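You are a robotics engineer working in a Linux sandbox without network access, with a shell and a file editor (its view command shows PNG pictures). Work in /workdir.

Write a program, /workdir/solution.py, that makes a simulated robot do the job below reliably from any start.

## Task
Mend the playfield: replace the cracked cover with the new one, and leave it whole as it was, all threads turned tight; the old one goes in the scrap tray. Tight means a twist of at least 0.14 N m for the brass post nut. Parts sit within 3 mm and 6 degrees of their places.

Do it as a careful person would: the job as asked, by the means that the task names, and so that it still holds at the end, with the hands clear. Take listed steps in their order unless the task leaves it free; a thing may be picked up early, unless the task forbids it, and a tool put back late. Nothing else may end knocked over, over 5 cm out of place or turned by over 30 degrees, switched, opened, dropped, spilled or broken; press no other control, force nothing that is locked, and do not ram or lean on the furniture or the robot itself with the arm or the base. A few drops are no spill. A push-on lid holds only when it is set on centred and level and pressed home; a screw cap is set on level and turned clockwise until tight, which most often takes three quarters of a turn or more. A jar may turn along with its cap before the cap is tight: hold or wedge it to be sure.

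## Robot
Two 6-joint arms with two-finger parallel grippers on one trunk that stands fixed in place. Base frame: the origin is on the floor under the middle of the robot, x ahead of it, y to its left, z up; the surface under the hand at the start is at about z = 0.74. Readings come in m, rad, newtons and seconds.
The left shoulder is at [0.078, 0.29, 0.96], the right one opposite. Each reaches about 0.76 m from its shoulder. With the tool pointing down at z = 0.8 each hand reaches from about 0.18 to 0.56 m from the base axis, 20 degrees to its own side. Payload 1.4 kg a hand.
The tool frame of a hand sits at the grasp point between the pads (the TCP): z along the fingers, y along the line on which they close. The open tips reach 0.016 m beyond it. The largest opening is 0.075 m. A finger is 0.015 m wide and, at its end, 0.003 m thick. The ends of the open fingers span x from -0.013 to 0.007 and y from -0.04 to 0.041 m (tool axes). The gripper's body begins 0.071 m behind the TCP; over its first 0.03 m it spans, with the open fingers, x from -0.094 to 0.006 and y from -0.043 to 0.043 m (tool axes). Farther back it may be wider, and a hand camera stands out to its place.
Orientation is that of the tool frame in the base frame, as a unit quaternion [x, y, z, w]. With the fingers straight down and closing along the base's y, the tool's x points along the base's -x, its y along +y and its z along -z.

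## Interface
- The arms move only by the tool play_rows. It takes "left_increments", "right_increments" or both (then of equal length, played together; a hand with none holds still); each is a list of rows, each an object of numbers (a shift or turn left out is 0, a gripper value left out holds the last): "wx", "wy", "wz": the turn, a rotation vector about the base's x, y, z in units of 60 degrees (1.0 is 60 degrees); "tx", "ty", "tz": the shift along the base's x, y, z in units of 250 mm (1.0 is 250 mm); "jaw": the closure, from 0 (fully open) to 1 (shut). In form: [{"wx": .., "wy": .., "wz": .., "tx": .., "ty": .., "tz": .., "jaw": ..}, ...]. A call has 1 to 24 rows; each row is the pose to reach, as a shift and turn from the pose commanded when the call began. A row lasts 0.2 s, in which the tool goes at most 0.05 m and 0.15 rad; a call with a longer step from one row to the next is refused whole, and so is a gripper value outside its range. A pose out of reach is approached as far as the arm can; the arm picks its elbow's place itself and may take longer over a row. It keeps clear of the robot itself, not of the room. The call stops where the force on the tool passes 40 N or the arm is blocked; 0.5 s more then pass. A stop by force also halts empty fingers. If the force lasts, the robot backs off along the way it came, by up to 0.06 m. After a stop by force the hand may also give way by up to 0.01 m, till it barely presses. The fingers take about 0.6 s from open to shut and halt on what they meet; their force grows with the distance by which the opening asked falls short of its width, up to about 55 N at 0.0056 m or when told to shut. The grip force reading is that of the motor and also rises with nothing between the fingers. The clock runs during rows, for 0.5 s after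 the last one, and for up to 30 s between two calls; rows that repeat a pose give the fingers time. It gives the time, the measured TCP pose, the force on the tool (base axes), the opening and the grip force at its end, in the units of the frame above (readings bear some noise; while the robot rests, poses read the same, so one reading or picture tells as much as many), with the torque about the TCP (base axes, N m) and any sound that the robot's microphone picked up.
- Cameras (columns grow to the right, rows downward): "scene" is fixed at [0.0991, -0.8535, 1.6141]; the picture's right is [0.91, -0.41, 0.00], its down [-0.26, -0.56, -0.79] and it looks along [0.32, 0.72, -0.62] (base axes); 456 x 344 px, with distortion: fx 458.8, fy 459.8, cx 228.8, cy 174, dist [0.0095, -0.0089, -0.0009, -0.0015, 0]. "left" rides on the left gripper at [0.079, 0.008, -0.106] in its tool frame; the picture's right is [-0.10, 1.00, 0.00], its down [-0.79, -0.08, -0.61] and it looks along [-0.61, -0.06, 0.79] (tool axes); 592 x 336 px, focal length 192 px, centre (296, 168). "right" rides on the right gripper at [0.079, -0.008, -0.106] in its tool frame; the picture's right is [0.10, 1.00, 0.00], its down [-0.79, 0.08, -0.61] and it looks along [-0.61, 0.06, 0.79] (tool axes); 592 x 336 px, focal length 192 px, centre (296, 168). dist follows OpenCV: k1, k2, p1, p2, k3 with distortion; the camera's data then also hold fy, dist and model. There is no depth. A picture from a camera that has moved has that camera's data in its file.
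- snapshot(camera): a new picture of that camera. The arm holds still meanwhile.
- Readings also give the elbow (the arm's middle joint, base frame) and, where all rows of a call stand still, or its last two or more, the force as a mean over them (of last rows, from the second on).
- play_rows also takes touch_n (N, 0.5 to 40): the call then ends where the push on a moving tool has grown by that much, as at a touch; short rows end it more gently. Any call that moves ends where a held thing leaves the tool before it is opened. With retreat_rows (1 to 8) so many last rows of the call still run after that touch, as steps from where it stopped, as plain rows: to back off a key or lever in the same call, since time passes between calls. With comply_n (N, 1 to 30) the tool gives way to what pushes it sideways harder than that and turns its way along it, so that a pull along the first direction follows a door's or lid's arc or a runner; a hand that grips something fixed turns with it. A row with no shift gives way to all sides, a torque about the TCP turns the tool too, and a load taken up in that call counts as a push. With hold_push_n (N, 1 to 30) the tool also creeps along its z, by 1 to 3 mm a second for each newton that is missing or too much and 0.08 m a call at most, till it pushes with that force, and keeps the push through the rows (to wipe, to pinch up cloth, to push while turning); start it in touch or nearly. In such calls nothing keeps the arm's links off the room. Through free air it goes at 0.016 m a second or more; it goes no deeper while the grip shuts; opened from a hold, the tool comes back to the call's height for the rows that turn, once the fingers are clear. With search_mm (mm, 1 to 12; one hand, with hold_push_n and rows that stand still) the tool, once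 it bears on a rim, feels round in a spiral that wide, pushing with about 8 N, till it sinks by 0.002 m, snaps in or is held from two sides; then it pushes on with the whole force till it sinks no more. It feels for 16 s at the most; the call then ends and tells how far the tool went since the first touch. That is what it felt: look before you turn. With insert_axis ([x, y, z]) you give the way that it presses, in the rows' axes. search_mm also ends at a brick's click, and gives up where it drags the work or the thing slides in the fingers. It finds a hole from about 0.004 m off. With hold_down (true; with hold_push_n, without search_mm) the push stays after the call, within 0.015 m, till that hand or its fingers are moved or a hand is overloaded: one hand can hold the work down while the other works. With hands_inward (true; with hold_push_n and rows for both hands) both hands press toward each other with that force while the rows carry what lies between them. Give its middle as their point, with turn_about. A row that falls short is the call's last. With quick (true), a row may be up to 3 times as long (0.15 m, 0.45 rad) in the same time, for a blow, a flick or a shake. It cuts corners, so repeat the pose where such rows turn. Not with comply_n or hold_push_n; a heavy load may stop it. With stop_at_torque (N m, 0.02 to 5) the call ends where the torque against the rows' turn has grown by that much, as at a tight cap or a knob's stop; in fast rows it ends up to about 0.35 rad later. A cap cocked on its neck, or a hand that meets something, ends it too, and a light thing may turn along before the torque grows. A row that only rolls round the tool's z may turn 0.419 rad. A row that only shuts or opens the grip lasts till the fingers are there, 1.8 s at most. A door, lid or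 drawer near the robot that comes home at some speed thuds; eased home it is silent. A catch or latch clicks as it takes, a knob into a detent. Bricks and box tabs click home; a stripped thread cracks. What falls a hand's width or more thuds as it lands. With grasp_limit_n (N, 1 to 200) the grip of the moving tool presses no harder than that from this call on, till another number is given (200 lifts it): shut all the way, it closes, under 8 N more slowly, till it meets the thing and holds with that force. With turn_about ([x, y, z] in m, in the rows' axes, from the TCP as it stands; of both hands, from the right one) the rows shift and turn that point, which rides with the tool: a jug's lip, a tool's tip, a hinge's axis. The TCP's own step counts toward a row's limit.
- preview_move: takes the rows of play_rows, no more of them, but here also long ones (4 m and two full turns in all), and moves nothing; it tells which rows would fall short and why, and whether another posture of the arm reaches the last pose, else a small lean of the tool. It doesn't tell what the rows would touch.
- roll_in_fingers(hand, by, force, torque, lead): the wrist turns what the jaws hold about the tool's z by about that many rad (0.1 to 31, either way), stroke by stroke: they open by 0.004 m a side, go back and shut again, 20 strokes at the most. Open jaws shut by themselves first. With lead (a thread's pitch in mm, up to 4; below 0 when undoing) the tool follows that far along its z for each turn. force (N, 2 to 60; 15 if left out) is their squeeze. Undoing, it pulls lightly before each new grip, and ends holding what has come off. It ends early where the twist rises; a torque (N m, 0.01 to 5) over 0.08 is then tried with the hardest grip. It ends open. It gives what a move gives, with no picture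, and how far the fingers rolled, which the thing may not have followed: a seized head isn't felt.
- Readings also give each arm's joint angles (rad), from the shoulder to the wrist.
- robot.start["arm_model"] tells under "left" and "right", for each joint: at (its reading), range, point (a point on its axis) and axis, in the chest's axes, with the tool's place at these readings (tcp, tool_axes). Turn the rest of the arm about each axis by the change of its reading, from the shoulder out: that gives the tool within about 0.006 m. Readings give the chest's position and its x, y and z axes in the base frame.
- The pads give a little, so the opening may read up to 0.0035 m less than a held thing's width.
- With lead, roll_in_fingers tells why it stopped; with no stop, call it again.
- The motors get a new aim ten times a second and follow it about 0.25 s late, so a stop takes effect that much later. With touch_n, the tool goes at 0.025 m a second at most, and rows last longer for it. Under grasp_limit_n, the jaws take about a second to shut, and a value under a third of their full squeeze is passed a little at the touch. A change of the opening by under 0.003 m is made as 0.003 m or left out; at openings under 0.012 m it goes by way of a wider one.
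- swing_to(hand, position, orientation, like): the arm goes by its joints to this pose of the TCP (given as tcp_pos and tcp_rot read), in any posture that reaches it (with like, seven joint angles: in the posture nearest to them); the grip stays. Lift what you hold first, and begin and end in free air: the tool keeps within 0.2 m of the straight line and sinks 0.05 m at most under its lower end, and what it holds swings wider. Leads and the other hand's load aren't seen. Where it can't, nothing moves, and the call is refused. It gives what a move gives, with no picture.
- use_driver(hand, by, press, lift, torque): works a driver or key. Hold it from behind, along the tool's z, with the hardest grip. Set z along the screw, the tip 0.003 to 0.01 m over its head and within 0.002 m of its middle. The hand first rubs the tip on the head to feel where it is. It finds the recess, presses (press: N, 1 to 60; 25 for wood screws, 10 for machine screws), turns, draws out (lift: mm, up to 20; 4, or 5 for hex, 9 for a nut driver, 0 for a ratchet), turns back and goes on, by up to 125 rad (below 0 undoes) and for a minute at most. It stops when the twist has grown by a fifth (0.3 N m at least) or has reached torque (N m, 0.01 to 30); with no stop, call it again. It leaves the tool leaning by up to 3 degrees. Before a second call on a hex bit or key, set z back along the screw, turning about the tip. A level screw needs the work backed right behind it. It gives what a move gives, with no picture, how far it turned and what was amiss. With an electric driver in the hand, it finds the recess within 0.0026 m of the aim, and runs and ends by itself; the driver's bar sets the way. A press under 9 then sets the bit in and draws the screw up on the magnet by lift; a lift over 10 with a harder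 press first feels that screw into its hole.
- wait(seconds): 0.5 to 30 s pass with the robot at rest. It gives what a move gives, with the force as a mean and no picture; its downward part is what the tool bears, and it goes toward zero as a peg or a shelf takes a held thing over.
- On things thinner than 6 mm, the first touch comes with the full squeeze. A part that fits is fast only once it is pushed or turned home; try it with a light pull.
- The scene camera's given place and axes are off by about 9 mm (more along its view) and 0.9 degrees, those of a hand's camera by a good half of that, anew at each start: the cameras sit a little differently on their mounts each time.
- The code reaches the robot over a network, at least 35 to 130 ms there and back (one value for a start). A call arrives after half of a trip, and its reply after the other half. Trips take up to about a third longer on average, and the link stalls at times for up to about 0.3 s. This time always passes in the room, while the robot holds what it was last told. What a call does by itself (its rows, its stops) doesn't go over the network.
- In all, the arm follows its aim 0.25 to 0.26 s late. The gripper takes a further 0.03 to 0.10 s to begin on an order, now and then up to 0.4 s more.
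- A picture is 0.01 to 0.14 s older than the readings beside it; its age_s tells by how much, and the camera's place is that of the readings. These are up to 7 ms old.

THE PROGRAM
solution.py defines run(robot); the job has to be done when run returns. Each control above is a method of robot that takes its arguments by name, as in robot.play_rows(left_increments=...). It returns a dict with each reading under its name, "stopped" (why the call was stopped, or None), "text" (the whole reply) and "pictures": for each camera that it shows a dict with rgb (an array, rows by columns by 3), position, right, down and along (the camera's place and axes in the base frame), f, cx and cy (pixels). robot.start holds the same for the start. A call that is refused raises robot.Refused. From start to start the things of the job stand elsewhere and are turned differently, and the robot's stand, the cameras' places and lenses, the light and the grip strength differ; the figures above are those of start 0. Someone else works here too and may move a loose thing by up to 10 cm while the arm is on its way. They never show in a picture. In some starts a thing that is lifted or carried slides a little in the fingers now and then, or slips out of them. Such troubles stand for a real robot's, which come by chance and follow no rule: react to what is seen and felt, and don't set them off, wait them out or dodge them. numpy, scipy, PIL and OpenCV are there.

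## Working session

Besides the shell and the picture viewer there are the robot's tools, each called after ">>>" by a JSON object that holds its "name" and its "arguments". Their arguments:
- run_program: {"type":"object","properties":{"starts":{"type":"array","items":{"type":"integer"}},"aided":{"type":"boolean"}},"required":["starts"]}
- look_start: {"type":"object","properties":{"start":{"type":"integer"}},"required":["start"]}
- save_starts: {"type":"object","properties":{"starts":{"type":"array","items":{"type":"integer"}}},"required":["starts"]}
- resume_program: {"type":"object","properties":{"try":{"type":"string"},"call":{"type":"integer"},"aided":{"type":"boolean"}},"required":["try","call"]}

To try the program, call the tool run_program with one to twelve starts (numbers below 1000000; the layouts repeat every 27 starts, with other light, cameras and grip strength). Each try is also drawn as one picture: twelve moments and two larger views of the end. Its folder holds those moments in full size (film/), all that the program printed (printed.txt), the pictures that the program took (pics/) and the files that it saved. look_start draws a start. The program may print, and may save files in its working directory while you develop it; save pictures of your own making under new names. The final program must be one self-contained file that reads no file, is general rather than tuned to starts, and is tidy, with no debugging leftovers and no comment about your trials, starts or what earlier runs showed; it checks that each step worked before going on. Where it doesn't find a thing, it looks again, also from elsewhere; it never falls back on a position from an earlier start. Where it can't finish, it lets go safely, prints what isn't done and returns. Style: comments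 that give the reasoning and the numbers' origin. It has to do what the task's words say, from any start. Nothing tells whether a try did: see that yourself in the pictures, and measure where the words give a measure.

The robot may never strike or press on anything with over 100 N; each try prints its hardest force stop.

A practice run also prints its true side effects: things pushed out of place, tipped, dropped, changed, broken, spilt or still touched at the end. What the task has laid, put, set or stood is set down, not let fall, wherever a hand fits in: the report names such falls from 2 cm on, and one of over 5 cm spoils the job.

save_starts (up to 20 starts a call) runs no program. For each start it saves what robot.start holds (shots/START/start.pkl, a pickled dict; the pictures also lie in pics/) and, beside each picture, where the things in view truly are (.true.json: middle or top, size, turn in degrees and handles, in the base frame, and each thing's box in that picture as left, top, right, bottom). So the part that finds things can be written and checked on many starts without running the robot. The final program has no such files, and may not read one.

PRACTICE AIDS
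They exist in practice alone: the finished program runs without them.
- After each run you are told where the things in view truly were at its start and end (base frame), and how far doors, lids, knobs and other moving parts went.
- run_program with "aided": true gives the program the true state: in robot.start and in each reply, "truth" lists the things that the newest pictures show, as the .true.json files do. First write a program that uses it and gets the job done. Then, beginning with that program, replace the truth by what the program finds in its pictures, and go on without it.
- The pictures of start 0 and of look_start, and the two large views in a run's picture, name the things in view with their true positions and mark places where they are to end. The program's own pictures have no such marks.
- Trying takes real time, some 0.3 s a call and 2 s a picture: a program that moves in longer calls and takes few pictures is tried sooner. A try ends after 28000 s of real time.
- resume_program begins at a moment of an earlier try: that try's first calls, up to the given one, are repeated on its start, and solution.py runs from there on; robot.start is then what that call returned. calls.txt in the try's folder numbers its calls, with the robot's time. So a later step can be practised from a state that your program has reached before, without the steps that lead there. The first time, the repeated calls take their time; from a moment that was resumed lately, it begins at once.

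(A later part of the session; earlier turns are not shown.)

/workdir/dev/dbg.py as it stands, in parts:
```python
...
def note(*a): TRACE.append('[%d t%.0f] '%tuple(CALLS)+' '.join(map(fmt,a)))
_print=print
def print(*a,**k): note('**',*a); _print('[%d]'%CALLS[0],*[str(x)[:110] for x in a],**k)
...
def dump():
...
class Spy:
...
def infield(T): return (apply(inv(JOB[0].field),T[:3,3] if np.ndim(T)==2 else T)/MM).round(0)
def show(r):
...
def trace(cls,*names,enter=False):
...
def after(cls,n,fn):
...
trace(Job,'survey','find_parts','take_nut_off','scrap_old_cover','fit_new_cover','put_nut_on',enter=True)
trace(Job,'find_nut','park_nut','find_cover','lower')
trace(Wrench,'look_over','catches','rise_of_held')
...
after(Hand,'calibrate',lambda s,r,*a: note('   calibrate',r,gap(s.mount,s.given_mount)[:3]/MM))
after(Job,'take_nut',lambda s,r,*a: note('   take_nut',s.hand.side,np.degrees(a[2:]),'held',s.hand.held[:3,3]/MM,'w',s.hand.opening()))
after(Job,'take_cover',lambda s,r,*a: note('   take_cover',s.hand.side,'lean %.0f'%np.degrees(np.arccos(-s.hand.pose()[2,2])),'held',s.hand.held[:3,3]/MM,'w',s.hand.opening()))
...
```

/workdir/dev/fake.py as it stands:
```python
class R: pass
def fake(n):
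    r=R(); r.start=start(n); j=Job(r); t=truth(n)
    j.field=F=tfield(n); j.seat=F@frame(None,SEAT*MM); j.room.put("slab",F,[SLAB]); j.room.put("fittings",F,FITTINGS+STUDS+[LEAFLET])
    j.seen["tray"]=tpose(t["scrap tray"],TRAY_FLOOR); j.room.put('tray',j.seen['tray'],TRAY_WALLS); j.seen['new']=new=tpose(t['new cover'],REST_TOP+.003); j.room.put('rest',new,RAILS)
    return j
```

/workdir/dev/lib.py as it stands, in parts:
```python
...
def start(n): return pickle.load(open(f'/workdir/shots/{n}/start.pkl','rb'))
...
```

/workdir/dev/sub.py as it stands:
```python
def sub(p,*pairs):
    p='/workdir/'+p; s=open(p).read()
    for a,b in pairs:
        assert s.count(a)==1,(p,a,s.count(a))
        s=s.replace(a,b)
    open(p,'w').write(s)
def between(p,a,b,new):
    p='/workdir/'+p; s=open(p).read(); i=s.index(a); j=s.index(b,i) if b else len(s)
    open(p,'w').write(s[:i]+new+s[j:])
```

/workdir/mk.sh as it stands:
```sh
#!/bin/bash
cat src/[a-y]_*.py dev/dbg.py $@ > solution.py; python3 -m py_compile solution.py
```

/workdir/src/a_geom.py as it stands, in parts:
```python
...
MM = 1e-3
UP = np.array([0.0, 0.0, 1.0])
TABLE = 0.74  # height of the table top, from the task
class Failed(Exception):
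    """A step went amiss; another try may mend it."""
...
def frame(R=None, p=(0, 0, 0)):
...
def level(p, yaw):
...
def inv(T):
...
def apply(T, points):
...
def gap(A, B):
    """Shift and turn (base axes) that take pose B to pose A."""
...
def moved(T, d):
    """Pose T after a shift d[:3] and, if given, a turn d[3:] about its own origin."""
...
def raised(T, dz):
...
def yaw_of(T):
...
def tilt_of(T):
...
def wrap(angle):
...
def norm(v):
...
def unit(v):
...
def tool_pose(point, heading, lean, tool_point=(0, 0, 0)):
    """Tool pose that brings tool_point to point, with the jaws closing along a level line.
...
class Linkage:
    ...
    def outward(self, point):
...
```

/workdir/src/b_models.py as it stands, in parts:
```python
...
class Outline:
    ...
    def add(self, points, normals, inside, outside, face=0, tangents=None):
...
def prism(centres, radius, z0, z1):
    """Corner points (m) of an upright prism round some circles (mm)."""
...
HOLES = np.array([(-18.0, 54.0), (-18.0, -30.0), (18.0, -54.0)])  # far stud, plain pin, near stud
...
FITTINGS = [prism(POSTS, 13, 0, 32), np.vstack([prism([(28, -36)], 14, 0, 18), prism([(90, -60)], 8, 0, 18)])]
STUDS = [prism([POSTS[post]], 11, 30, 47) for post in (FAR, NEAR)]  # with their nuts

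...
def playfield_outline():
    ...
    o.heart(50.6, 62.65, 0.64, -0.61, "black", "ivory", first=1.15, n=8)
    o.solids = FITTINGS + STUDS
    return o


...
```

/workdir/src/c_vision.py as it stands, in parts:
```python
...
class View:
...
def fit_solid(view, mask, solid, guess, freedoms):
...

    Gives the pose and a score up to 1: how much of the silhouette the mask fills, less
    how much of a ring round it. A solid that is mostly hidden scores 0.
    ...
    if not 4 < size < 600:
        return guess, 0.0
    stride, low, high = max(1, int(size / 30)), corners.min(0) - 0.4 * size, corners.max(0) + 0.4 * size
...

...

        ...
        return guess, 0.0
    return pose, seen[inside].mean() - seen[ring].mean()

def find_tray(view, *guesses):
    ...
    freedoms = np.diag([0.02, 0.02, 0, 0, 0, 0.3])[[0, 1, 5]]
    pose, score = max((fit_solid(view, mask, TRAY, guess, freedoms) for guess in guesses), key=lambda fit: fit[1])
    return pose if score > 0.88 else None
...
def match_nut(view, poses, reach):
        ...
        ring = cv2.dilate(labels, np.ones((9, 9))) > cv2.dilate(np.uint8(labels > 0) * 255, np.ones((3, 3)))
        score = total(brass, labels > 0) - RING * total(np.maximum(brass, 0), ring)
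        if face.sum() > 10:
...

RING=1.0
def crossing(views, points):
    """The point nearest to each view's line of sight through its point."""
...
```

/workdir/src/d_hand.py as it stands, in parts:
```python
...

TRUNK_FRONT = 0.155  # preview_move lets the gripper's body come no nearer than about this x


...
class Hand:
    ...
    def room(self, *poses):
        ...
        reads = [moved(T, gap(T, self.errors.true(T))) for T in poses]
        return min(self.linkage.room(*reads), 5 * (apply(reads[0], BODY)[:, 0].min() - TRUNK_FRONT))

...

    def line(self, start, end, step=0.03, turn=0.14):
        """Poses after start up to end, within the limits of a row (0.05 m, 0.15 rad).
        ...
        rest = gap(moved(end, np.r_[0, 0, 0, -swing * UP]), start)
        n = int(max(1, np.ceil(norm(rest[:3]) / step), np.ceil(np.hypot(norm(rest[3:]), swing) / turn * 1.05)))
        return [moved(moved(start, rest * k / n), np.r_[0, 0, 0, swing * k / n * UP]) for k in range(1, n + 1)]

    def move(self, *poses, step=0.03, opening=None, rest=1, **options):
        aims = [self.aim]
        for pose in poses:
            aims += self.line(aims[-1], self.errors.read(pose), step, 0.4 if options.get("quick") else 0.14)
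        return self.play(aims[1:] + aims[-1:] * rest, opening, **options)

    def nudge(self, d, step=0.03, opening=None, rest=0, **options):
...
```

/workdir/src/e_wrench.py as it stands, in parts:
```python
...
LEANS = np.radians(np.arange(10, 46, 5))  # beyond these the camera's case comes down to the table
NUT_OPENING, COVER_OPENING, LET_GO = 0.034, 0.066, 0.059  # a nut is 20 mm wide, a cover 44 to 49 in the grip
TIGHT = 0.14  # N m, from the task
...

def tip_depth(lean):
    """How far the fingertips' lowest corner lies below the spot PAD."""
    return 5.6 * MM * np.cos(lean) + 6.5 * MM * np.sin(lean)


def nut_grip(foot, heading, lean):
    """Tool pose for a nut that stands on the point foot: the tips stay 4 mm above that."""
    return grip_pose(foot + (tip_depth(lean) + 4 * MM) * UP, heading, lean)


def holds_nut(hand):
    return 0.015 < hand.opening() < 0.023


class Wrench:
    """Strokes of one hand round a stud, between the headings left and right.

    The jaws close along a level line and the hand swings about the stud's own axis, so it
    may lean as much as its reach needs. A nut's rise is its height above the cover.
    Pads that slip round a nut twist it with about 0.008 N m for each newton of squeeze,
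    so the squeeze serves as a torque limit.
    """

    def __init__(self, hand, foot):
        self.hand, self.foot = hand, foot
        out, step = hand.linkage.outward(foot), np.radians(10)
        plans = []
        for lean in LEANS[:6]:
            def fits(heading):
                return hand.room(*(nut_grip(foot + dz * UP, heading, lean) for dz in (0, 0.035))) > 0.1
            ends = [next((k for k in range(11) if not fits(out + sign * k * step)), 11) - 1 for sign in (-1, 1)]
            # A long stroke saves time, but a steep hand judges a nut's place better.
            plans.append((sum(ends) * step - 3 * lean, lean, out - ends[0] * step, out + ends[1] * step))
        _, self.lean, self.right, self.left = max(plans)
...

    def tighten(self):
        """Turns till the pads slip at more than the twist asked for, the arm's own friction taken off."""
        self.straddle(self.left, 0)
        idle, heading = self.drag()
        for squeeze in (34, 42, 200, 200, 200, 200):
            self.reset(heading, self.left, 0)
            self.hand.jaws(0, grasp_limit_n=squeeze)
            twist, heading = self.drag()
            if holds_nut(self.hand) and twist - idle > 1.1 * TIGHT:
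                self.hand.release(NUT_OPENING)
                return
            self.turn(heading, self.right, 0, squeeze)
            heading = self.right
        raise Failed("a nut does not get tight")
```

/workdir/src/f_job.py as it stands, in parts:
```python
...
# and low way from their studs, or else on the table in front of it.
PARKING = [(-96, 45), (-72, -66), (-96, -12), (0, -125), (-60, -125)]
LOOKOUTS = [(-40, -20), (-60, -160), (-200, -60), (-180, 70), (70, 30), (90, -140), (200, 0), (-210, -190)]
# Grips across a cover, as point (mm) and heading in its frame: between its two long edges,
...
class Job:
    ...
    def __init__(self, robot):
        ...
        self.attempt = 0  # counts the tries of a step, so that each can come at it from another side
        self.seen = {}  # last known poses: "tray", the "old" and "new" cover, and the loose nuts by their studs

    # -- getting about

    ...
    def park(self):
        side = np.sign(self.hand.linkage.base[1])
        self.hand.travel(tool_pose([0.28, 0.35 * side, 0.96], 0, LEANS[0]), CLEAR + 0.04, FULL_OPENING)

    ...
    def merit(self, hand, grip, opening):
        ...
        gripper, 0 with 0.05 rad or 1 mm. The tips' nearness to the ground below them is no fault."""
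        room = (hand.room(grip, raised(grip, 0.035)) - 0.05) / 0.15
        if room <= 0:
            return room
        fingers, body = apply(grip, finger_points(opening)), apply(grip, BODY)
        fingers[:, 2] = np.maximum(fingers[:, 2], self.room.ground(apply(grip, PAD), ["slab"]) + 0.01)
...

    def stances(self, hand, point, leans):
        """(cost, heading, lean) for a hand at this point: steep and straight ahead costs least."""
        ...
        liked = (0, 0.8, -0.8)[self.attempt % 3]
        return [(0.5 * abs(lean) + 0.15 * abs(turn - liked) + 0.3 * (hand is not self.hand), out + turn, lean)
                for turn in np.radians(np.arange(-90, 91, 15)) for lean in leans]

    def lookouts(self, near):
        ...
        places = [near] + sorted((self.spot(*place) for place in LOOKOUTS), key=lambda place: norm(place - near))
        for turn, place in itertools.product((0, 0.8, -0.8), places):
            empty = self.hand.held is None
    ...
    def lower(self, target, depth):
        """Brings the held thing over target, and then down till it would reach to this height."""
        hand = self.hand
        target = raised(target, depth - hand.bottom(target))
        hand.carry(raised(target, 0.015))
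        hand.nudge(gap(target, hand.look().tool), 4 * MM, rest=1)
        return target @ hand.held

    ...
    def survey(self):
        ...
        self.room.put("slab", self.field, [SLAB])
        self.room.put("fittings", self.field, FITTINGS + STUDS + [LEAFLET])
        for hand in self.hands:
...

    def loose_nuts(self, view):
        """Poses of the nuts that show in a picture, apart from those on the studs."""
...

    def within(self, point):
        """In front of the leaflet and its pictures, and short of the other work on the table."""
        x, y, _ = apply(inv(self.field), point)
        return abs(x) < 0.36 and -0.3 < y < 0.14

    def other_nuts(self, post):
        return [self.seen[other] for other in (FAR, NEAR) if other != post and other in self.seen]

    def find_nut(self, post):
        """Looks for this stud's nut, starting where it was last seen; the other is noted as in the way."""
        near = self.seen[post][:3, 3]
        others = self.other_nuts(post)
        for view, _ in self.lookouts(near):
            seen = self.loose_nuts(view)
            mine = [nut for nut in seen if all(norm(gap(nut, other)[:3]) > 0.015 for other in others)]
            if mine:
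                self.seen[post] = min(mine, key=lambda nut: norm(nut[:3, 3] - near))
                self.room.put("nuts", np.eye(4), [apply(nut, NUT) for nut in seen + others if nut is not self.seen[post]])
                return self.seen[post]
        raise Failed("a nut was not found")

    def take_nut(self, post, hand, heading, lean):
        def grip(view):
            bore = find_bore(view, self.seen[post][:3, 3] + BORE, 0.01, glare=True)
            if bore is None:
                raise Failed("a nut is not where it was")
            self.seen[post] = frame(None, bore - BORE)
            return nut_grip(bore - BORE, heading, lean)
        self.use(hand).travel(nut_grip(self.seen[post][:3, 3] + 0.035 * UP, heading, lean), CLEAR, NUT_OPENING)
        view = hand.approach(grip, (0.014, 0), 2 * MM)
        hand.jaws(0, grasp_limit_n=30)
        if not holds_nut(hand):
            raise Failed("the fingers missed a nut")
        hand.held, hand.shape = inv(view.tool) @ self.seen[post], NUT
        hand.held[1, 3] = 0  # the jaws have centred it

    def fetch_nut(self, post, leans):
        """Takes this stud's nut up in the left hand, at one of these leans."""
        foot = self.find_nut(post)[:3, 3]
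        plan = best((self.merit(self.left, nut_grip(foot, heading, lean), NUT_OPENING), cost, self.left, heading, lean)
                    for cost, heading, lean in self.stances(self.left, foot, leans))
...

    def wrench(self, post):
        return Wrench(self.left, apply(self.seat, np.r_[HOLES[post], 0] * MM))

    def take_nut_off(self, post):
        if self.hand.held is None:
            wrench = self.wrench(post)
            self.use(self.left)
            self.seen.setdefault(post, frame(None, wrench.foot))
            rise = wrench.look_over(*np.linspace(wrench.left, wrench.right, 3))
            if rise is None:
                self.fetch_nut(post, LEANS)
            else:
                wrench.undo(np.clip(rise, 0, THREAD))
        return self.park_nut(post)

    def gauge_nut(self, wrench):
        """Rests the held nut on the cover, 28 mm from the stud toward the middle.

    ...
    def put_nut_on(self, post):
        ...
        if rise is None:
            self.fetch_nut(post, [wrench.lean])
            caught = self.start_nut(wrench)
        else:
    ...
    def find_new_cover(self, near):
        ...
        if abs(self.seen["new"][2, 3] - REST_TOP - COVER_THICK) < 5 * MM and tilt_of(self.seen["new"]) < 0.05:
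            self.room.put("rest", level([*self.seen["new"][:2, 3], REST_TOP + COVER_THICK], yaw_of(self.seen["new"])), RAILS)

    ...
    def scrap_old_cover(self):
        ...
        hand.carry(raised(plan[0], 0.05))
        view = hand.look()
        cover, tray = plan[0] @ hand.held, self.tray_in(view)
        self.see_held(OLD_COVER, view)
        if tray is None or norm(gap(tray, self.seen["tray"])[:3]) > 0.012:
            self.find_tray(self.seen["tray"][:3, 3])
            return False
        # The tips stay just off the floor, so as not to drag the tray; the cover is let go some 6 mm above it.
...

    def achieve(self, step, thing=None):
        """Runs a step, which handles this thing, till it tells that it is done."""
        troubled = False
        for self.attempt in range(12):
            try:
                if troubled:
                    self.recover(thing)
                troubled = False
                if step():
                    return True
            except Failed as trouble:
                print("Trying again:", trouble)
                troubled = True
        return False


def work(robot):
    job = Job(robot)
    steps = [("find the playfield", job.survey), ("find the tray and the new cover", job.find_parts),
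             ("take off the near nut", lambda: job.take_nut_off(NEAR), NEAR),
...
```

View /workdir/v/a.png

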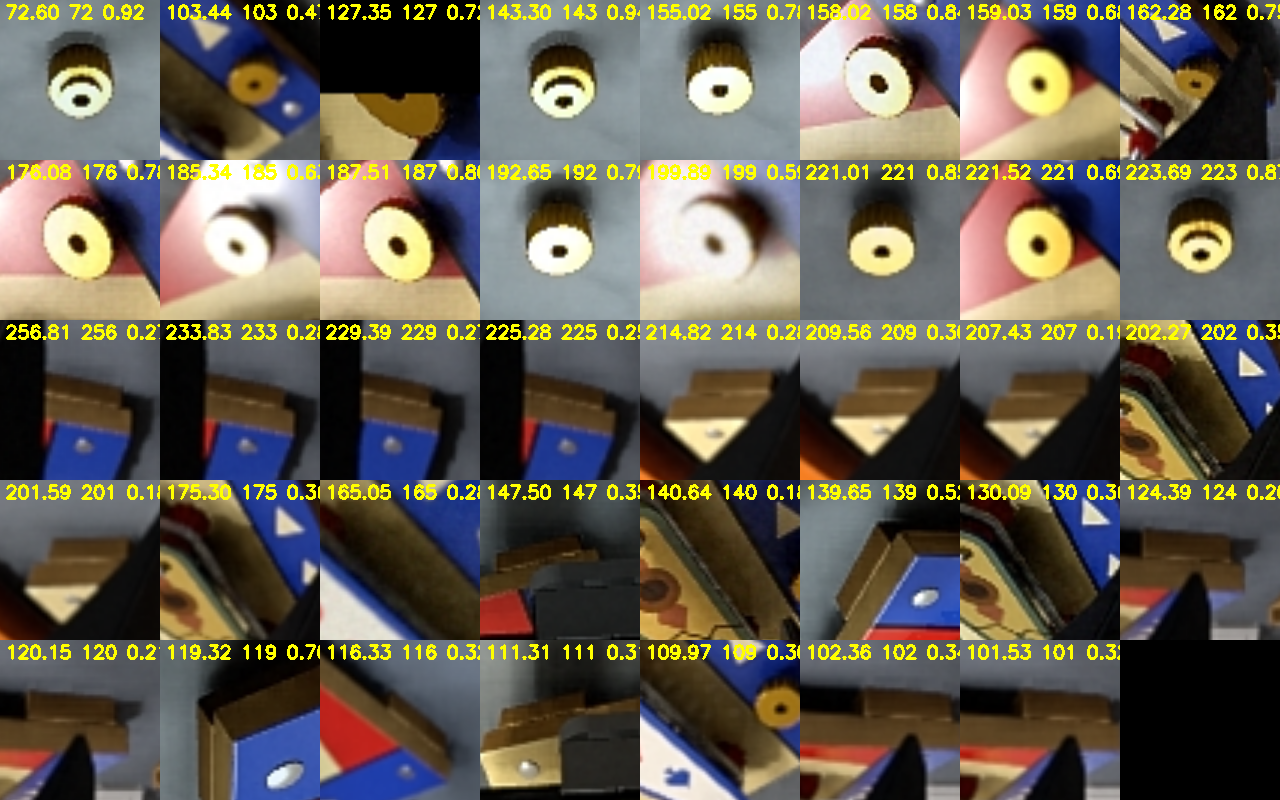

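```bash
cd /workdir
cat > /tmp/ed.py <<'EOF'
exec(open('/workdir/dev/sub.py').read())
sub('src/c_vision.py',("- RING * total(","- 2 * total("),("RING=1.0\n",""))
# ---- hand
sub('src/d_hand.py',('''            aims += self.line(aims[-1], self.errors.read(pose), step, 0.4 if options.get("quick") else 0.14)
        return self.play(aims[1:] + aims[-1:] * rest, opening, **options)
''','''            aims += self.line(aims[-1], self.errors.read(pose), step)
        way = [moved(aim, [max(0, 0.01 - trunk_gap(aim)), 0, 0]) for aim in aims[1:-1]]  # bows round the trunk
        return self.play(way + aims[-1:] * (1 + rest), opening)
'''),('def move(self, *poses, step=0.03, opening=None, rest=1, **options):','def move(self, *poses, step=0.03, opening=None, rest=1):'),
('def line(self, start, end, step=0.03, turn=0.14):','def line(self, start, end, step):'),('/ turn * 1.05)))','/ 0.133)))'),
('''TRUNK_FRONT = 0.155  # preview_move lets the gripper's body come no nearer than about this x
''','''def trunk_gap(T):
    """How far the gripper's body stays from x = 0.155 m, about where preview_move sees the trunk in its way."""
    return apply(T, BODY)[:, 0].min() - 0.155
'''),
('5 * (apply(reads[0], BODY)[:, 0].min() - TRUNK_FRONT))','5 * trunk_gap(reads[0]))'))
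# ---- wrench
between('src/e_wrench.py','def tip_depth(','def holds_nut(','''def tip_depth(lean):
    """How far the fingertips' lowest corner lies below the spot PAD."""
    return 5.6 * MM * np.cos(lean) + 6.5 * MM * abs(np.sin(lean))


def nut_grip(foot, heading, lean):
    """Tool pose for a nut that stands on the point foot: the tips stay 4 mm above that."""
    return grip_pose(foot + (tip_depth(lean) + 4 * MM) * UP, heading, lean)


def loose_grip(nut, heading, lean):
    """Tool pose for a nut that rests in any way; unless it is upright, its head is nearer the ground."""
    lowest = apply(nut, NUT)[:, 2].min() - 2.5 * MM * (tilt_of(nut) > 0.1)
    return nut_grip(np.r_[apply(nut, HEAD)[:2], lowest], heading, lean)


def righting_lean(held):
    """The lean at which a nut that sits so in the fingers is upright."""
    return np.arctan2(-held[0, 2], -held[2, 2])


def tumble_cost(held, lean):
    """How badly a nut that sits so in the fingers is served by setting it down at this lean.

    It falls back on its collar from a tilt of 36 degrees, so 25 are safe. Beyond that it is
    the turn still to be made in further moves, each of which takes it at a small lean and
    sets it down at a large one.
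    """
    left = wrap(righting_lean(held) - lean)
    return 3 * abs(left) if abs(left) < np.radians(25) else 2 + left % (2 * np.pi)


''')
sub('src/e_wrench.py',('''NUT_OPENING, COVER_OPENING''','''ALL_LEANS = np.radians(np.arange(-30, 46, 15))  # leaning back, the gripper's body does so
NUT_OPENING, COVER_OPENING'''))
between('src/e_wrench.py','    def tighten(self):',None,'''    def tighten(self):
        """Turns till the pads slip at well over the twist asked for, the arm's own friction taken off.

        The twist reading is coarse, so a light grip must show 1.4 times that; the hardest is the last resort.
        """
        self.straddle(self.left, 0)
        idle, heading = self.drag()
        for squeeze, margin in [(38, 1.4), (46, 1.3)] + [(200, 1.1)] * 4:
            self.reset(heading, self.left, 0)
            self.hand.jaws(0, grasp_limit_n=squeeze)
            twist, heading = self.drag()
            if holds_nut(self.hand) and twist - idle > margin * TIGHT:
                self.hand.release(NUT_OPENING)
                return
            self.turn(heading, self.right, 0, squeeze)
            heading = self.right
        raise Failed("a nut does not get tight")

''')
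# ---- job
sub('src/f_job.py',('PARKING = [(-96, 45), (-72, -66), (-96, -12), (0, -125), (-60, -125)]\n','PARKING = [(-96, 45), (-72, -66), (-96, -12), (0, -125), (-60, -125), (60, -125)]\nBENCHES = list(itertools.product((-260, -180, -100, -20, 60, 140), (-140, -190)))  # free table to turn a nut over on\n'),
('''        self.hand.travel(tool_pose([0.28, 0.35 * side, 0.96], 0, LEANS[0]), CLEAR + 0.04, FULL_OPENING)''',
 '''        self.hand.travel(tool_pose([0.28, 0.46 * side, 0.97], 0.5 * side, 0), CLEAR + 0.04, FULL_OPENING)'''),
('''        room = (hand.room(grip, raised(grip, 0.035)) - 0.05) / 0.15
        if room <= 0:
            return room
''','''        room = (hand.room(grip, raised(grip, 0.035)) - 0.05) / 0.15
        if room <= 0 or grip[1, 3] * np.sign(hand.linkage.base[1]) < -0.28:  # the other hand is parked beyond that
            return 0
'''),
('''        for turn, place in itertools.product((0, 0.8, -0.8), places):''','''        for turn, place in itertools.product(np.roll((0, -0.8, 0.8), self.attempt), places):'''),
('''        hand.nudge(gap(target, hand.look().tool), 4 * MM, rest=1)
        return target @ hand.held''','''        view = hand.look()
        if view.fix:
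            hand.nudge(gap(target, view.tool), 4 * MM, rest=1)
        else:  # without the playfield in sight the height is some millimetres less sure, so it feels for the ground
            hand.nudge(gap(raised(target, -5 * MM), view.tool), 4 * MM, rest=1, touch_n=10)
        return target @ hand.held'''),
('''        hand = self.hand
        if hand.held is not None:
            self.seen[thing]''','''        hand = self.hand
        self.parked.discard(thing)
        if hand.held is not None:
            self.seen[thing]'''),
('''and the loose nuts by their studs
''','''and the loose nuts by their studs
        self.parked = set()  # the studs whose nuts were left upright on a parking place
'''))
between('src/f_job.py','    def loose_nuts(self, view):','    def wrench(self, post):','''    def within(self, point):
        """In front of the leaflet and its pictures, and short of the other work on the table."""
        x, y, _ = apply(inv(self.field), point)
        return abs(x) < 0.36 and -0.3 < y < 0.14

    def ground(self, point):
        return self.room.ground(point, ["slab", "fittings"])

    def other_nuts(self, post):
        """The heads of the other nut, if it is loose; it is noted as in the way."""
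        nuts = [self.seen[other] for other in (FAR, NEAR) if other != post and other in self.seen]
        self.room.put("nuts", np.eye(4), [apply(nut, NUT) for nut in nuts])
        return [apply(nut, HEAD) for nut in nuts]

    def nut_view(self, view):
        """The view without the nuts on their studs, and without the tray and the rest, which may pass for brass."""
        view = view.without(self.field, [STUDS[post] for post in STUDS if post not in self.seen])
        return view.without(self.seen["tray"], [TRAY]).without(self.seen.get("rest", self.seen["tray"]), [REST])

    def nut_signs(self, view):
        """Points where a picture suggests the head of a loose nut. Wood and shade are seldom as rich as brass."""
        view, heads = self.nut_view(view), []
        for pixel in blobs(warm_mask(view, (0.3, 1.0), 0.78), 12)[:20]:
            feet = [view.on_level(pixel, z + HEAD[2]) - HEAD for z in (TABLE, FIELD_TOP, COVER_TOP)]
            feet = [foot for foot in feet if self.within(foot) and foot[2] > self.ground(foot) - MM]
            if feet:
                score, nut = best_match(match_nut(view, resting_nuts(feet[0])[::3], 0.01))
                if score > 130:
                    heads.append(apply(nut, HEAD))
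        return heads

    def close_looks(self, point):
        """Views from three sides, with the fingers open some 4 cm above the point."""
        views = []
        for turn in (-0.9, 0, 0.9):
            poses = [(2 * (hand is not self.hand) + abs(lean - 0.3) + abs(aside) + 20 * height, hand,
                      grip_pose(point + height * UP, hand.linkage.outward(point) + turn + aside, lean))
                     for hand, height, aside, lean in itertools.product(self.hands, (0.04, 0.07), (0, 0.3, -0.3), ALL_LEANS)]
            plan = best((self.merit(hand, pose, FULL_OPENING), cost, hand, pose) for cost, hand, pose in poses)
            if plan:
                self.use(plan[0]).travel(plan[1], CLEAR, FULL_OPENING)
                views.append(self.nut_view(self.hand.look()))
        return views

    def inspect(self, eye, sign):
        """Pose of the nut that showed on the line from eye through sign, or None if close looks find none.

        One picture tells neither how high a nut lies nor, for certain, which way up.
        """
        views = self.close_looks(sign)
        if len(views) < 2:
            return None
        line = [eye + (sign - eye) * (z + HEAD[2] - eye[2]) / (sign - eye)[2] for z in np.arange(TABLE, COVER_TOP + 0.01, 8 * MM)]
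        rough = max(([best_match(match_nut(view, resting_nuts(head - HEAD)[::6], 8 * MM)) for view in views] for head in line),
                    key=lambda matches: sum(score for score, _ in matches))
        foot = crossing(views, [apply(nut, HEAD) for _, nut in rough]) - HEAD
        for z in (self.ground(foot), self.room.ground(foot, ["slab"])):
            if abs(z - foot[2]) < 8 * MM:
                foot[2] = z
        ways = zip(*(match_nut(view, resting_nuts(foot), 6 * MM) for view in views))
        score, nuts = best_match((np.mean([score for score, _ in way]), [nut for _, nut in way]) for way in ways)
        return np.mean(nuts, axis=0) if score > 170 and foot[2] > TABLE - MM else None

    def find_nut(self, post):
        """Looks for this stud's nut, starting where it was last seen."""
        near, others = self.seen[post][:3, 3], self.other_nuts(post)
        passed = list(others)
        for view, _ in self.lookouts(near):
            if post in self.parked and find_bore(view, near + BORE, 6 * MM, glare=True) is not None:
                return self.seen[post]
            self.parked.discard(post)
            eye = view.pose[:3, 3]
            for sign in sorted(self.nut_signs(view), key=lambda sign: norm(sign - near)):
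                if all(norm(np.cross(point - eye, unit(sign - eye))) > 0.012 for point in passed):
                    nut = self.inspect(eye, sign)
                    if nut is not None and all(norm(apply(nut, HEAD) - other) > 0.012 for other in others):
                        self.seen[post] = nut
                        return nut
                    passed.append(sign)
        raise Failed("a nut was not found")

    def take_nut(self, post, hands, leans):
        """Takes this stud's nut by its head, with the jaws closing square to its axis."""
        nut = self.seen[post]

        def options():
            for hand in hands:
                along = np.arctan2(nut[1, 2], nut[0, 2]) + np.add.outer((0, np.pi), (0, 0.25, -0.25)).ravel()
                lying = abs(nut[2, 2]) < 0.9
                for cost, heading, lean in self.stances(hand, nut[:3, 3], leans, along if lying else None):
                    grip = loose_grip(nut, heading, lean)
                    held = inv(grip) @ nut
                    cost += 3 * abs(held[1, 2]) + min(tumble_cost(held, after) for after in [lean, *ALL_LEANS[1:]])
                    yield self.merit(hand, grip, NUT_OPENING), cost, hand, heading, lean

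        def follow(view):
            nut = self.seen[post]
            if tilt_of(nut) < 0.1:
                bore = find_bore(view, apply(nut, BORE), 0.01, glare=True)
                nut = None if bore is None else frame(None, bore - BORE)
            else:
                score, nut = match_nut(self.nut_view(view), [nut], 0.01)[0]
                nut = nut if score > 40 else None
            if nut is None:
                raise Failed("a nut is not where it was")
            self.seen[post] = nut
            return loose_grip(nut, heading, lean)
        plan = best(options())
        if plan is None:
            raise Failed("a nut cannot be reached")
        hand, heading, lean = plan
        self.use(hand).travel(raised(loose_grip(nut, heading, lean), 0.035), CLEAR, NUT_OPENING)
        view = hand.approach(follow, (0.014, 0), 2 * MM)
        hand.jaws(0, grasp_limit_n=30)
        if not holds_nut(hand):
            raise Failed("the fingers missed a nut")
        hand.held, hand.shape = inv(view.tool) @ self.seen[post], NUT
        hand.held[1, 3] -= apply(hand.held, HEAD)[1]  # the jaws have centred it

    def park_nut(self, post):
        """Stands the held nut on the nearest free parking place. If it cannot be turned upright
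        in this grip, it is laid where the hand can take it again at a small lean."""
        hand, others = self.hand, self.other_nuts(post)

        def options(places, leans, again):
            for foot in (self.spot(*place) for place in places):
                if all(norm(foot - other) > 0.04 for other in others):
                    for cost, heading, lean in self.stances(hand, foot, leans):
                        merit = min(self.merit(hand, nut_grip(foot, heading, each), NUT_OPENING) for each in [lean, *again])
                        yield merit, cost + tumble_cost(hand.held, lean) + 8 * norm(foot - hand.goal()[:3, 3]), foot, heading, lean
        leans = [np.clip(righting_lean(hand.held), *ALL_LEANS[[0, -1]]), *ALL_LEANS]
        plan = best(options(PARKING, [lean for lean in leans if tumble_cost(hand.held, lean) < 2], []))
        plan = plan or best(options(BENCHES, ALL_LEANS[-3:], ALL_LEANS[:1]))
        if plan is None:
            raise Failed("no place was found for a nut")
        self.seen[post] = raised(self.lower(nut_grip(*plan), plan[0][2] - 2 * MM), 2 * MM)
        hand.release(NUT_OPENING)

    def ready_nut(self, post):
        """Tells whether this stud's nut stands upright on a parking place; if not, brings it a step nearer to that."""
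        nut = self.find_nut(post)
        if tilt_of(nut) < 0.1 and min(norm(self.spot(*place) - nut[:3, 3]) for place in PARKING) < 0.012:
            self.parked.add(post)
        if post not in self.parked:
            self.take_nut(post, self.hands, ALL_LEANS[:-1])
            self.park_nut(post)
        return post in self.parked

''')
between('src/f_job.py','    def take_nut_off(self, post):','    def gauge_nut(','''    def take_nut_off(self, post):
        if self.hand.held is None:
            wrench = self.wrench(post)
            self.use(self.left)
            self.seen.setdefault(post, frame(None, wrench.foot))
            rise = wrench.look_over(*np.linspace(wrench.left, wrench.right, 3))
            if rise is None:
                return self.ready_nut(post)
            wrench.undo(np.clip(rise, 0, THREAD))
            self.parked.add(post)
        self.park_nut(post)
        return post in self.parked and find_bore(self.hand.look(), apply(self.seen[post], BORE), 0.01, glare=True) is not None

''')
sub('src/f_job.py',('''            self.fetch_nut(post, [wrench.lean])
''','''            if not self.ready_nut(post):
                return False
            self.take_nut(post, [self.left], [wrench.lean])
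'''),
('''    def stances(self, hand, point, leans):''','''    def stances(self, hand, point, leans, headings=None):'''),
('''        return [(0.5 * abs(lean) + 0.15 * abs(turn - liked) + 0.3 * (hand is not self.hand), out + turn, lean)
                for turn in np.radians(np.arange(-90, 91, 15)) for lean in leans]''',
'''        turns = np.radians(np.arange(-90, 91, 15)) if headings is None else wrap(headings - out)
        return [(0.5 * abs(lean - LEANS[0]) + 0.15 * abs(turn - liked) + 0.3 * (hand is not self.hand), out + turn, lean)
                for turn in turns for lean in leans]'''),
('''FITTINGS + STUDS + [LEAFLET]''','''[*FITTINGS, *STUDS.values(), LEAFLET]'''))
sub('src/b_models.py',('STUDS = [prism([POSTS[post]], 11, 30, 47) for post in (FAR, NEAR)]','STUDS = {post: prism([POSTS[post]], 11, 30, 47) for post in (FAR, NEAR)}'),('o.solids = FITTINGS + STUDS','o.solids = [*FITTINGS, *STUDS.values()]'))
sub('src/c_vision.py',('def crossing(','''def best_match(matches):
    return max(matches, key=lambda match: match[0])


def crossing('''),('pose, score = max((fit_solid(view, mask, TRAY, guess, freedoms) for guess in guesses), key=lambda fit: fit[1])','score, pose = best_match(fit_solid(view, mask, TRAY, guess, freedoms) for guess in guesses)'))
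s=open('/workdir/src/c_vision.py').read().replace('return guess, 0.0','return 0.0, guess').replace('return pose, seen[inside].mean() - seen[ring].mean()','return seen[inside].mean() - seen[ring].mean(), pose').replace('Gives the pose and a score up to 1:','Gives (score, pose), with a score up to 1:')
open('/workdir/src/c_vision.py','w').write(s)
between('src/f_job.py','    def achieve(self, step, thing=None):','def work(','''    def achieve(self, step, thing=None):
        """Runs a step, which handles this thing, till it tells that it is done or has failed ten times."""
        self.attempt, troubled = 0, False
        for _ in range(24):
            try:
                if troubled:
                    self.recover(thing)
                troubled = False
                if step():
                    return True
            except Failed as trouble:
                print("Trying again:", trouble)
                self.attempt, troubled = self.attempt + 1, True
                if self.attempt == 10:
                    break
        return False


''')
EOF
python3 /tmp/ed.py && sed -i 's/FITTINGS+STUDS+\[LEAFLET\]/[*FITTINGS,*STUDS.values(),LEAFLET]/' dev/fake.py dev/t*.py && grep -n "quick=True\|\.move(" src/*.py
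```

```text
src/d_hand.py:177:            if self.move(*ends, target, opening=opening, step=step):
src/e_wrench.py:88:        self.hand.play([self.hand.aim] + self.arc(start, end, rise, after)[1:], 0, quick=True, grasp_limit_n=squeeze)
src/e_wrench.py:98:        self.hand.play(aims + aims[-1:], [None] * 2 + [NUT_OPENING] * (len(aims) - 1), quick=True)
src/e_wrench.py:133:        self.hand.move(self.pose(heading, rise), step=0.012)
src/e_wrench.py:169:            self.hand.move(self.pose(heading, 0), rest=0)
```

```bash
cd /workdir && cat > /tmp/ed.py <<'EOF'
exec(open('/workdir/dev/sub.py').read())
sub('src/f_job.py',('''            feet = [foot for foot in feet if self.within(foot) and foot[2] > self.ground(foot) - MM]
            if feet:
                score, nut = best_match(match_nut(view, resting_nuts(feet[0])[::3], 0.01))
                if score > 130:
                    heads.append(apply(nut, HEAD))
''','''            matches = [match for foot in feet if self.within(foot) and abs(self.ground(foot) - foot[2]) < MM
                       for match in match_nut(view, resting_nuts(foot)[::3], 0.01) if match[0] > 130]
            if matches:
                heads.append(apply(best_match(matches)[1], HEAD))
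'''),
('''            self.room.put("rest", level([*self.seen["new"][:2, 3], REST_TOP + COVER_THICK], yaw_of(self.seen["new"])), RAILS)''',
'''            self.seen["rest"] = level([*self.seen["new"][:2, 3], REST_TOP + COVER_THICK], yaw_of(self.seen["new"]))
            self.room.put("rest", self.seen["rest"], RAILS)'''))
sub('dev/dbg.py',("trace(Job,'find_nut','park_nut','find_cover','lower')","""trace(Job,'find_nut','ready_nut','find_cover','lower')
def tnuts(job):
    T=job.robot.truth or []
    oc=[t for t in T if t['name']=='cracked cover']
    if not hasattr(job,'W') and oc: job.W=job.seat@inv(level([*oc[0]['centre'][:2],.796],np.radians(oc[0]['yaw'])))
    if not hasattr(job,'W'): return []
    return [(infield(apply(job.W,t['centre'])).tolist(),round(t['tilt'])) for t in T if t['name']=='brass post nut' and job.within(apply(job.W,t['centre']))]
after(Job,'find_parts',lambda s,r,*a: tnuts(s))
after(Job,'nut_signs',lambda s,r,*a: note('   signs',[infield(x).tolist() for x in r],'true',tnuts(s)))
SC=[]
_bm=best_match
def best_match(m):
    r=_bm(m); SC.append(r[0]); return r
after(Job,'inspect',lambda s,r,*a: note('   inspect',infield(a[1]),'->',r is not None and (infield(apply(r,HEAD)).tolist(),round(np.degrees(tilt_of(r)))),'score %.0f'%SC[-1],'true',tnuts(s)))
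after(Job,'park_nut',lambda s,r,*a: note('   park_nut',show(s.seen[a[0]]),'lean %.0f'%np.degrees(np.arccos(-s.hand.pose()[2,2]))))"""),
("note('   take_nut',s.hand.side,np.degrees(a[2:]),'held'","note('   take_nut',s.hand.side,'lean %.0f'%np.degrees(np.arccos(-s.hand.pose()[2,2])),'rights %.0f'%np.degrees(righting_lean(s.hand.held)),'held'"))
EOF
python3 /tmp/ed.py
cat > dev/e12.py <<'EOF'
# repeated nut drops along the way between stud and parking
def drop(hand):
    hand.held=hand.shape=None
    hand.play([hand.aim]*3,hand.opening()+.012)
def exp(robot,N=5,swap=False):
    job=Job(robot); job.survey(); job.find_parts()
    rng=np.random.default_rng(int(robot.start['left_tcp_pos'][0]*1e5))
    post=int(rng.choice([FAR,NEAR])); job.achieve(lambda: job.take_nut_off(post),post)
    if swap:
        job.achieve(lambda: job.take_nut_off(2-post),2-post); job.achieve(job.scrap_old_cover,'old'); job.achieve(job.fit_new_cover,'new')
    hand=job.left; w=job.wrench(post)
    for k in range(N):
        TAG[0]='pick'; job.use(hand)
        job.take_nut(post,[hand],[w.lean]); a=job.seen[post][:3,3]; b=w.foot+rng.uniform(0,1)*.028*unit(apply(job.seat,np.r_[HOLES.mean(0),0]*MM)-w.foot)
        p=a+(b-a)*rng.uniform(0,1)+np.r_[rng.normal(0,.003,2),0]; p[2]=COVER_TOP+.016
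        hand.carry(nut_grip(p,hand.linkage.heading(hand.goal()),w.lean)); note('DROP at',infield(p)); t0=CALLS[:]
        job.seen[post]=hand.pose()@hand.held; job.parked.discard(post); drop(hand); hand.release(NUT_OPENING)
        ok=job.achieve(lambda: job.take_nut_off(post),post)
        hand.look(); print('RESULT',k,ok,CALLS[0]-t0[0],tnuts(job))
        if not ok: break
def run(robot):
    try: exp(Spy(robot))
    except Exception: _print(traceback.format_exc()[-700:])
    dump()
EOF
./mk.sh dev/e12.py && cat > /tmp/x.py <<'EOF'
exec(open('/workdir/dev/lib.py').read()); exec(open('/workdir/dev/fake.py').read())
import time
for n in (0,10,13,24,3):
    j=fake(n); j.seen['rest']=j.seen['new']
    for h in j.hands:
        side=np.sign(h.linkage.base[1]); T=tool_pose([0.28, 0.46 * side, 0.97], 0.5 * side, 0); print(round(h.room(T),2),end=' ')
        print(h.side,[round(max(j.merit(h,nut_grip(j.spot(*p),hd,l),NUT_OPENING) for _,hd,l in j.stances(h,j.spot(*p),[.3])),1) for p in PARKING],[round(max(min(j.merit(h,nut_grip(j.spot(*p),hd,x),NUT_OPENING) for x in ALL_LEANS[[0,-1]]) for _,hd,l in j.stances(h,j.spot(*p),[.3])),1) for p in BENCHES])
EOF
time python3 /tmp/x.py
```

```text
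0.16 left [1, 1, 1, 1, 1, 1] [1, np.float64(0.8), np.float64(0.9), 1, np.float64(0.5), 1, np.float64(0.1), np.float64(1.0), 0, 0, 0, 0]
0.16 right [0, 1, 0, 1, 1, 1] [0, 0, 0, 0, 0, 0, 0, np.float64(1.0), np.float64(1.0), 1, 1, 1]
0.16 left [1, 1, 1, 1, 1, 1] [1, 1, 1, 1, 1, 1, 1, 1, 0, np.float64(0.5), 0, np.float64(0.9)]
0.16 right [0, 0, 0, 1, 0, 1] [0, 0, 0, 0, 0, 0, 0, np.float64(0.8), 1, np.float64(1.0), 1, 1]
0.16 left [1, 1, 1, 1, 1, 1] [1, np.float64(0.7), 1, 1, 1, np.float64(0.8), 0, 0, 0, 0, 0, 0]
0.16 right [0, 1, np.float64(0.9), 1, 1, 1] [0, 0, np.float64(0.4), 0, 0, np.float64(0.7), 1, 1, 1, 1, 1, 1]
0.16 left [1, 1, 1, 1, 1, 1] [np.float64(0.2), 0, np.float64(-0.4), 0, np.float64(0.6), 0, np.float64(0.8), np.float64(0.2), np.float64(0.7), np.float64(0.6), 0, np.float64(0.0)]
0.16 right [0, 0, 0, 1, 1, 1] [0, 0, 0, 0, 0, 0, 0, 0, np.float64(0.3), 0, np.float64(0.9), np.float64(0.8)]
0.16 left [1, 1, 1, 1, 1, 1] [1, np.float64(0.7), 1, 1, 1, 1, 1, 1, 0, 1, 0, np.float64(0.8)]
0.16 right [0, 0, 0, 1, 0, 1] [0, 0, 0, 0, 0, 0, 0, 0, np.float64(0.7), np.float64(0.7), np.float64(1.0), 1]
real	0m4.835s
user	0m4.882s
sys	0m0.078s
```

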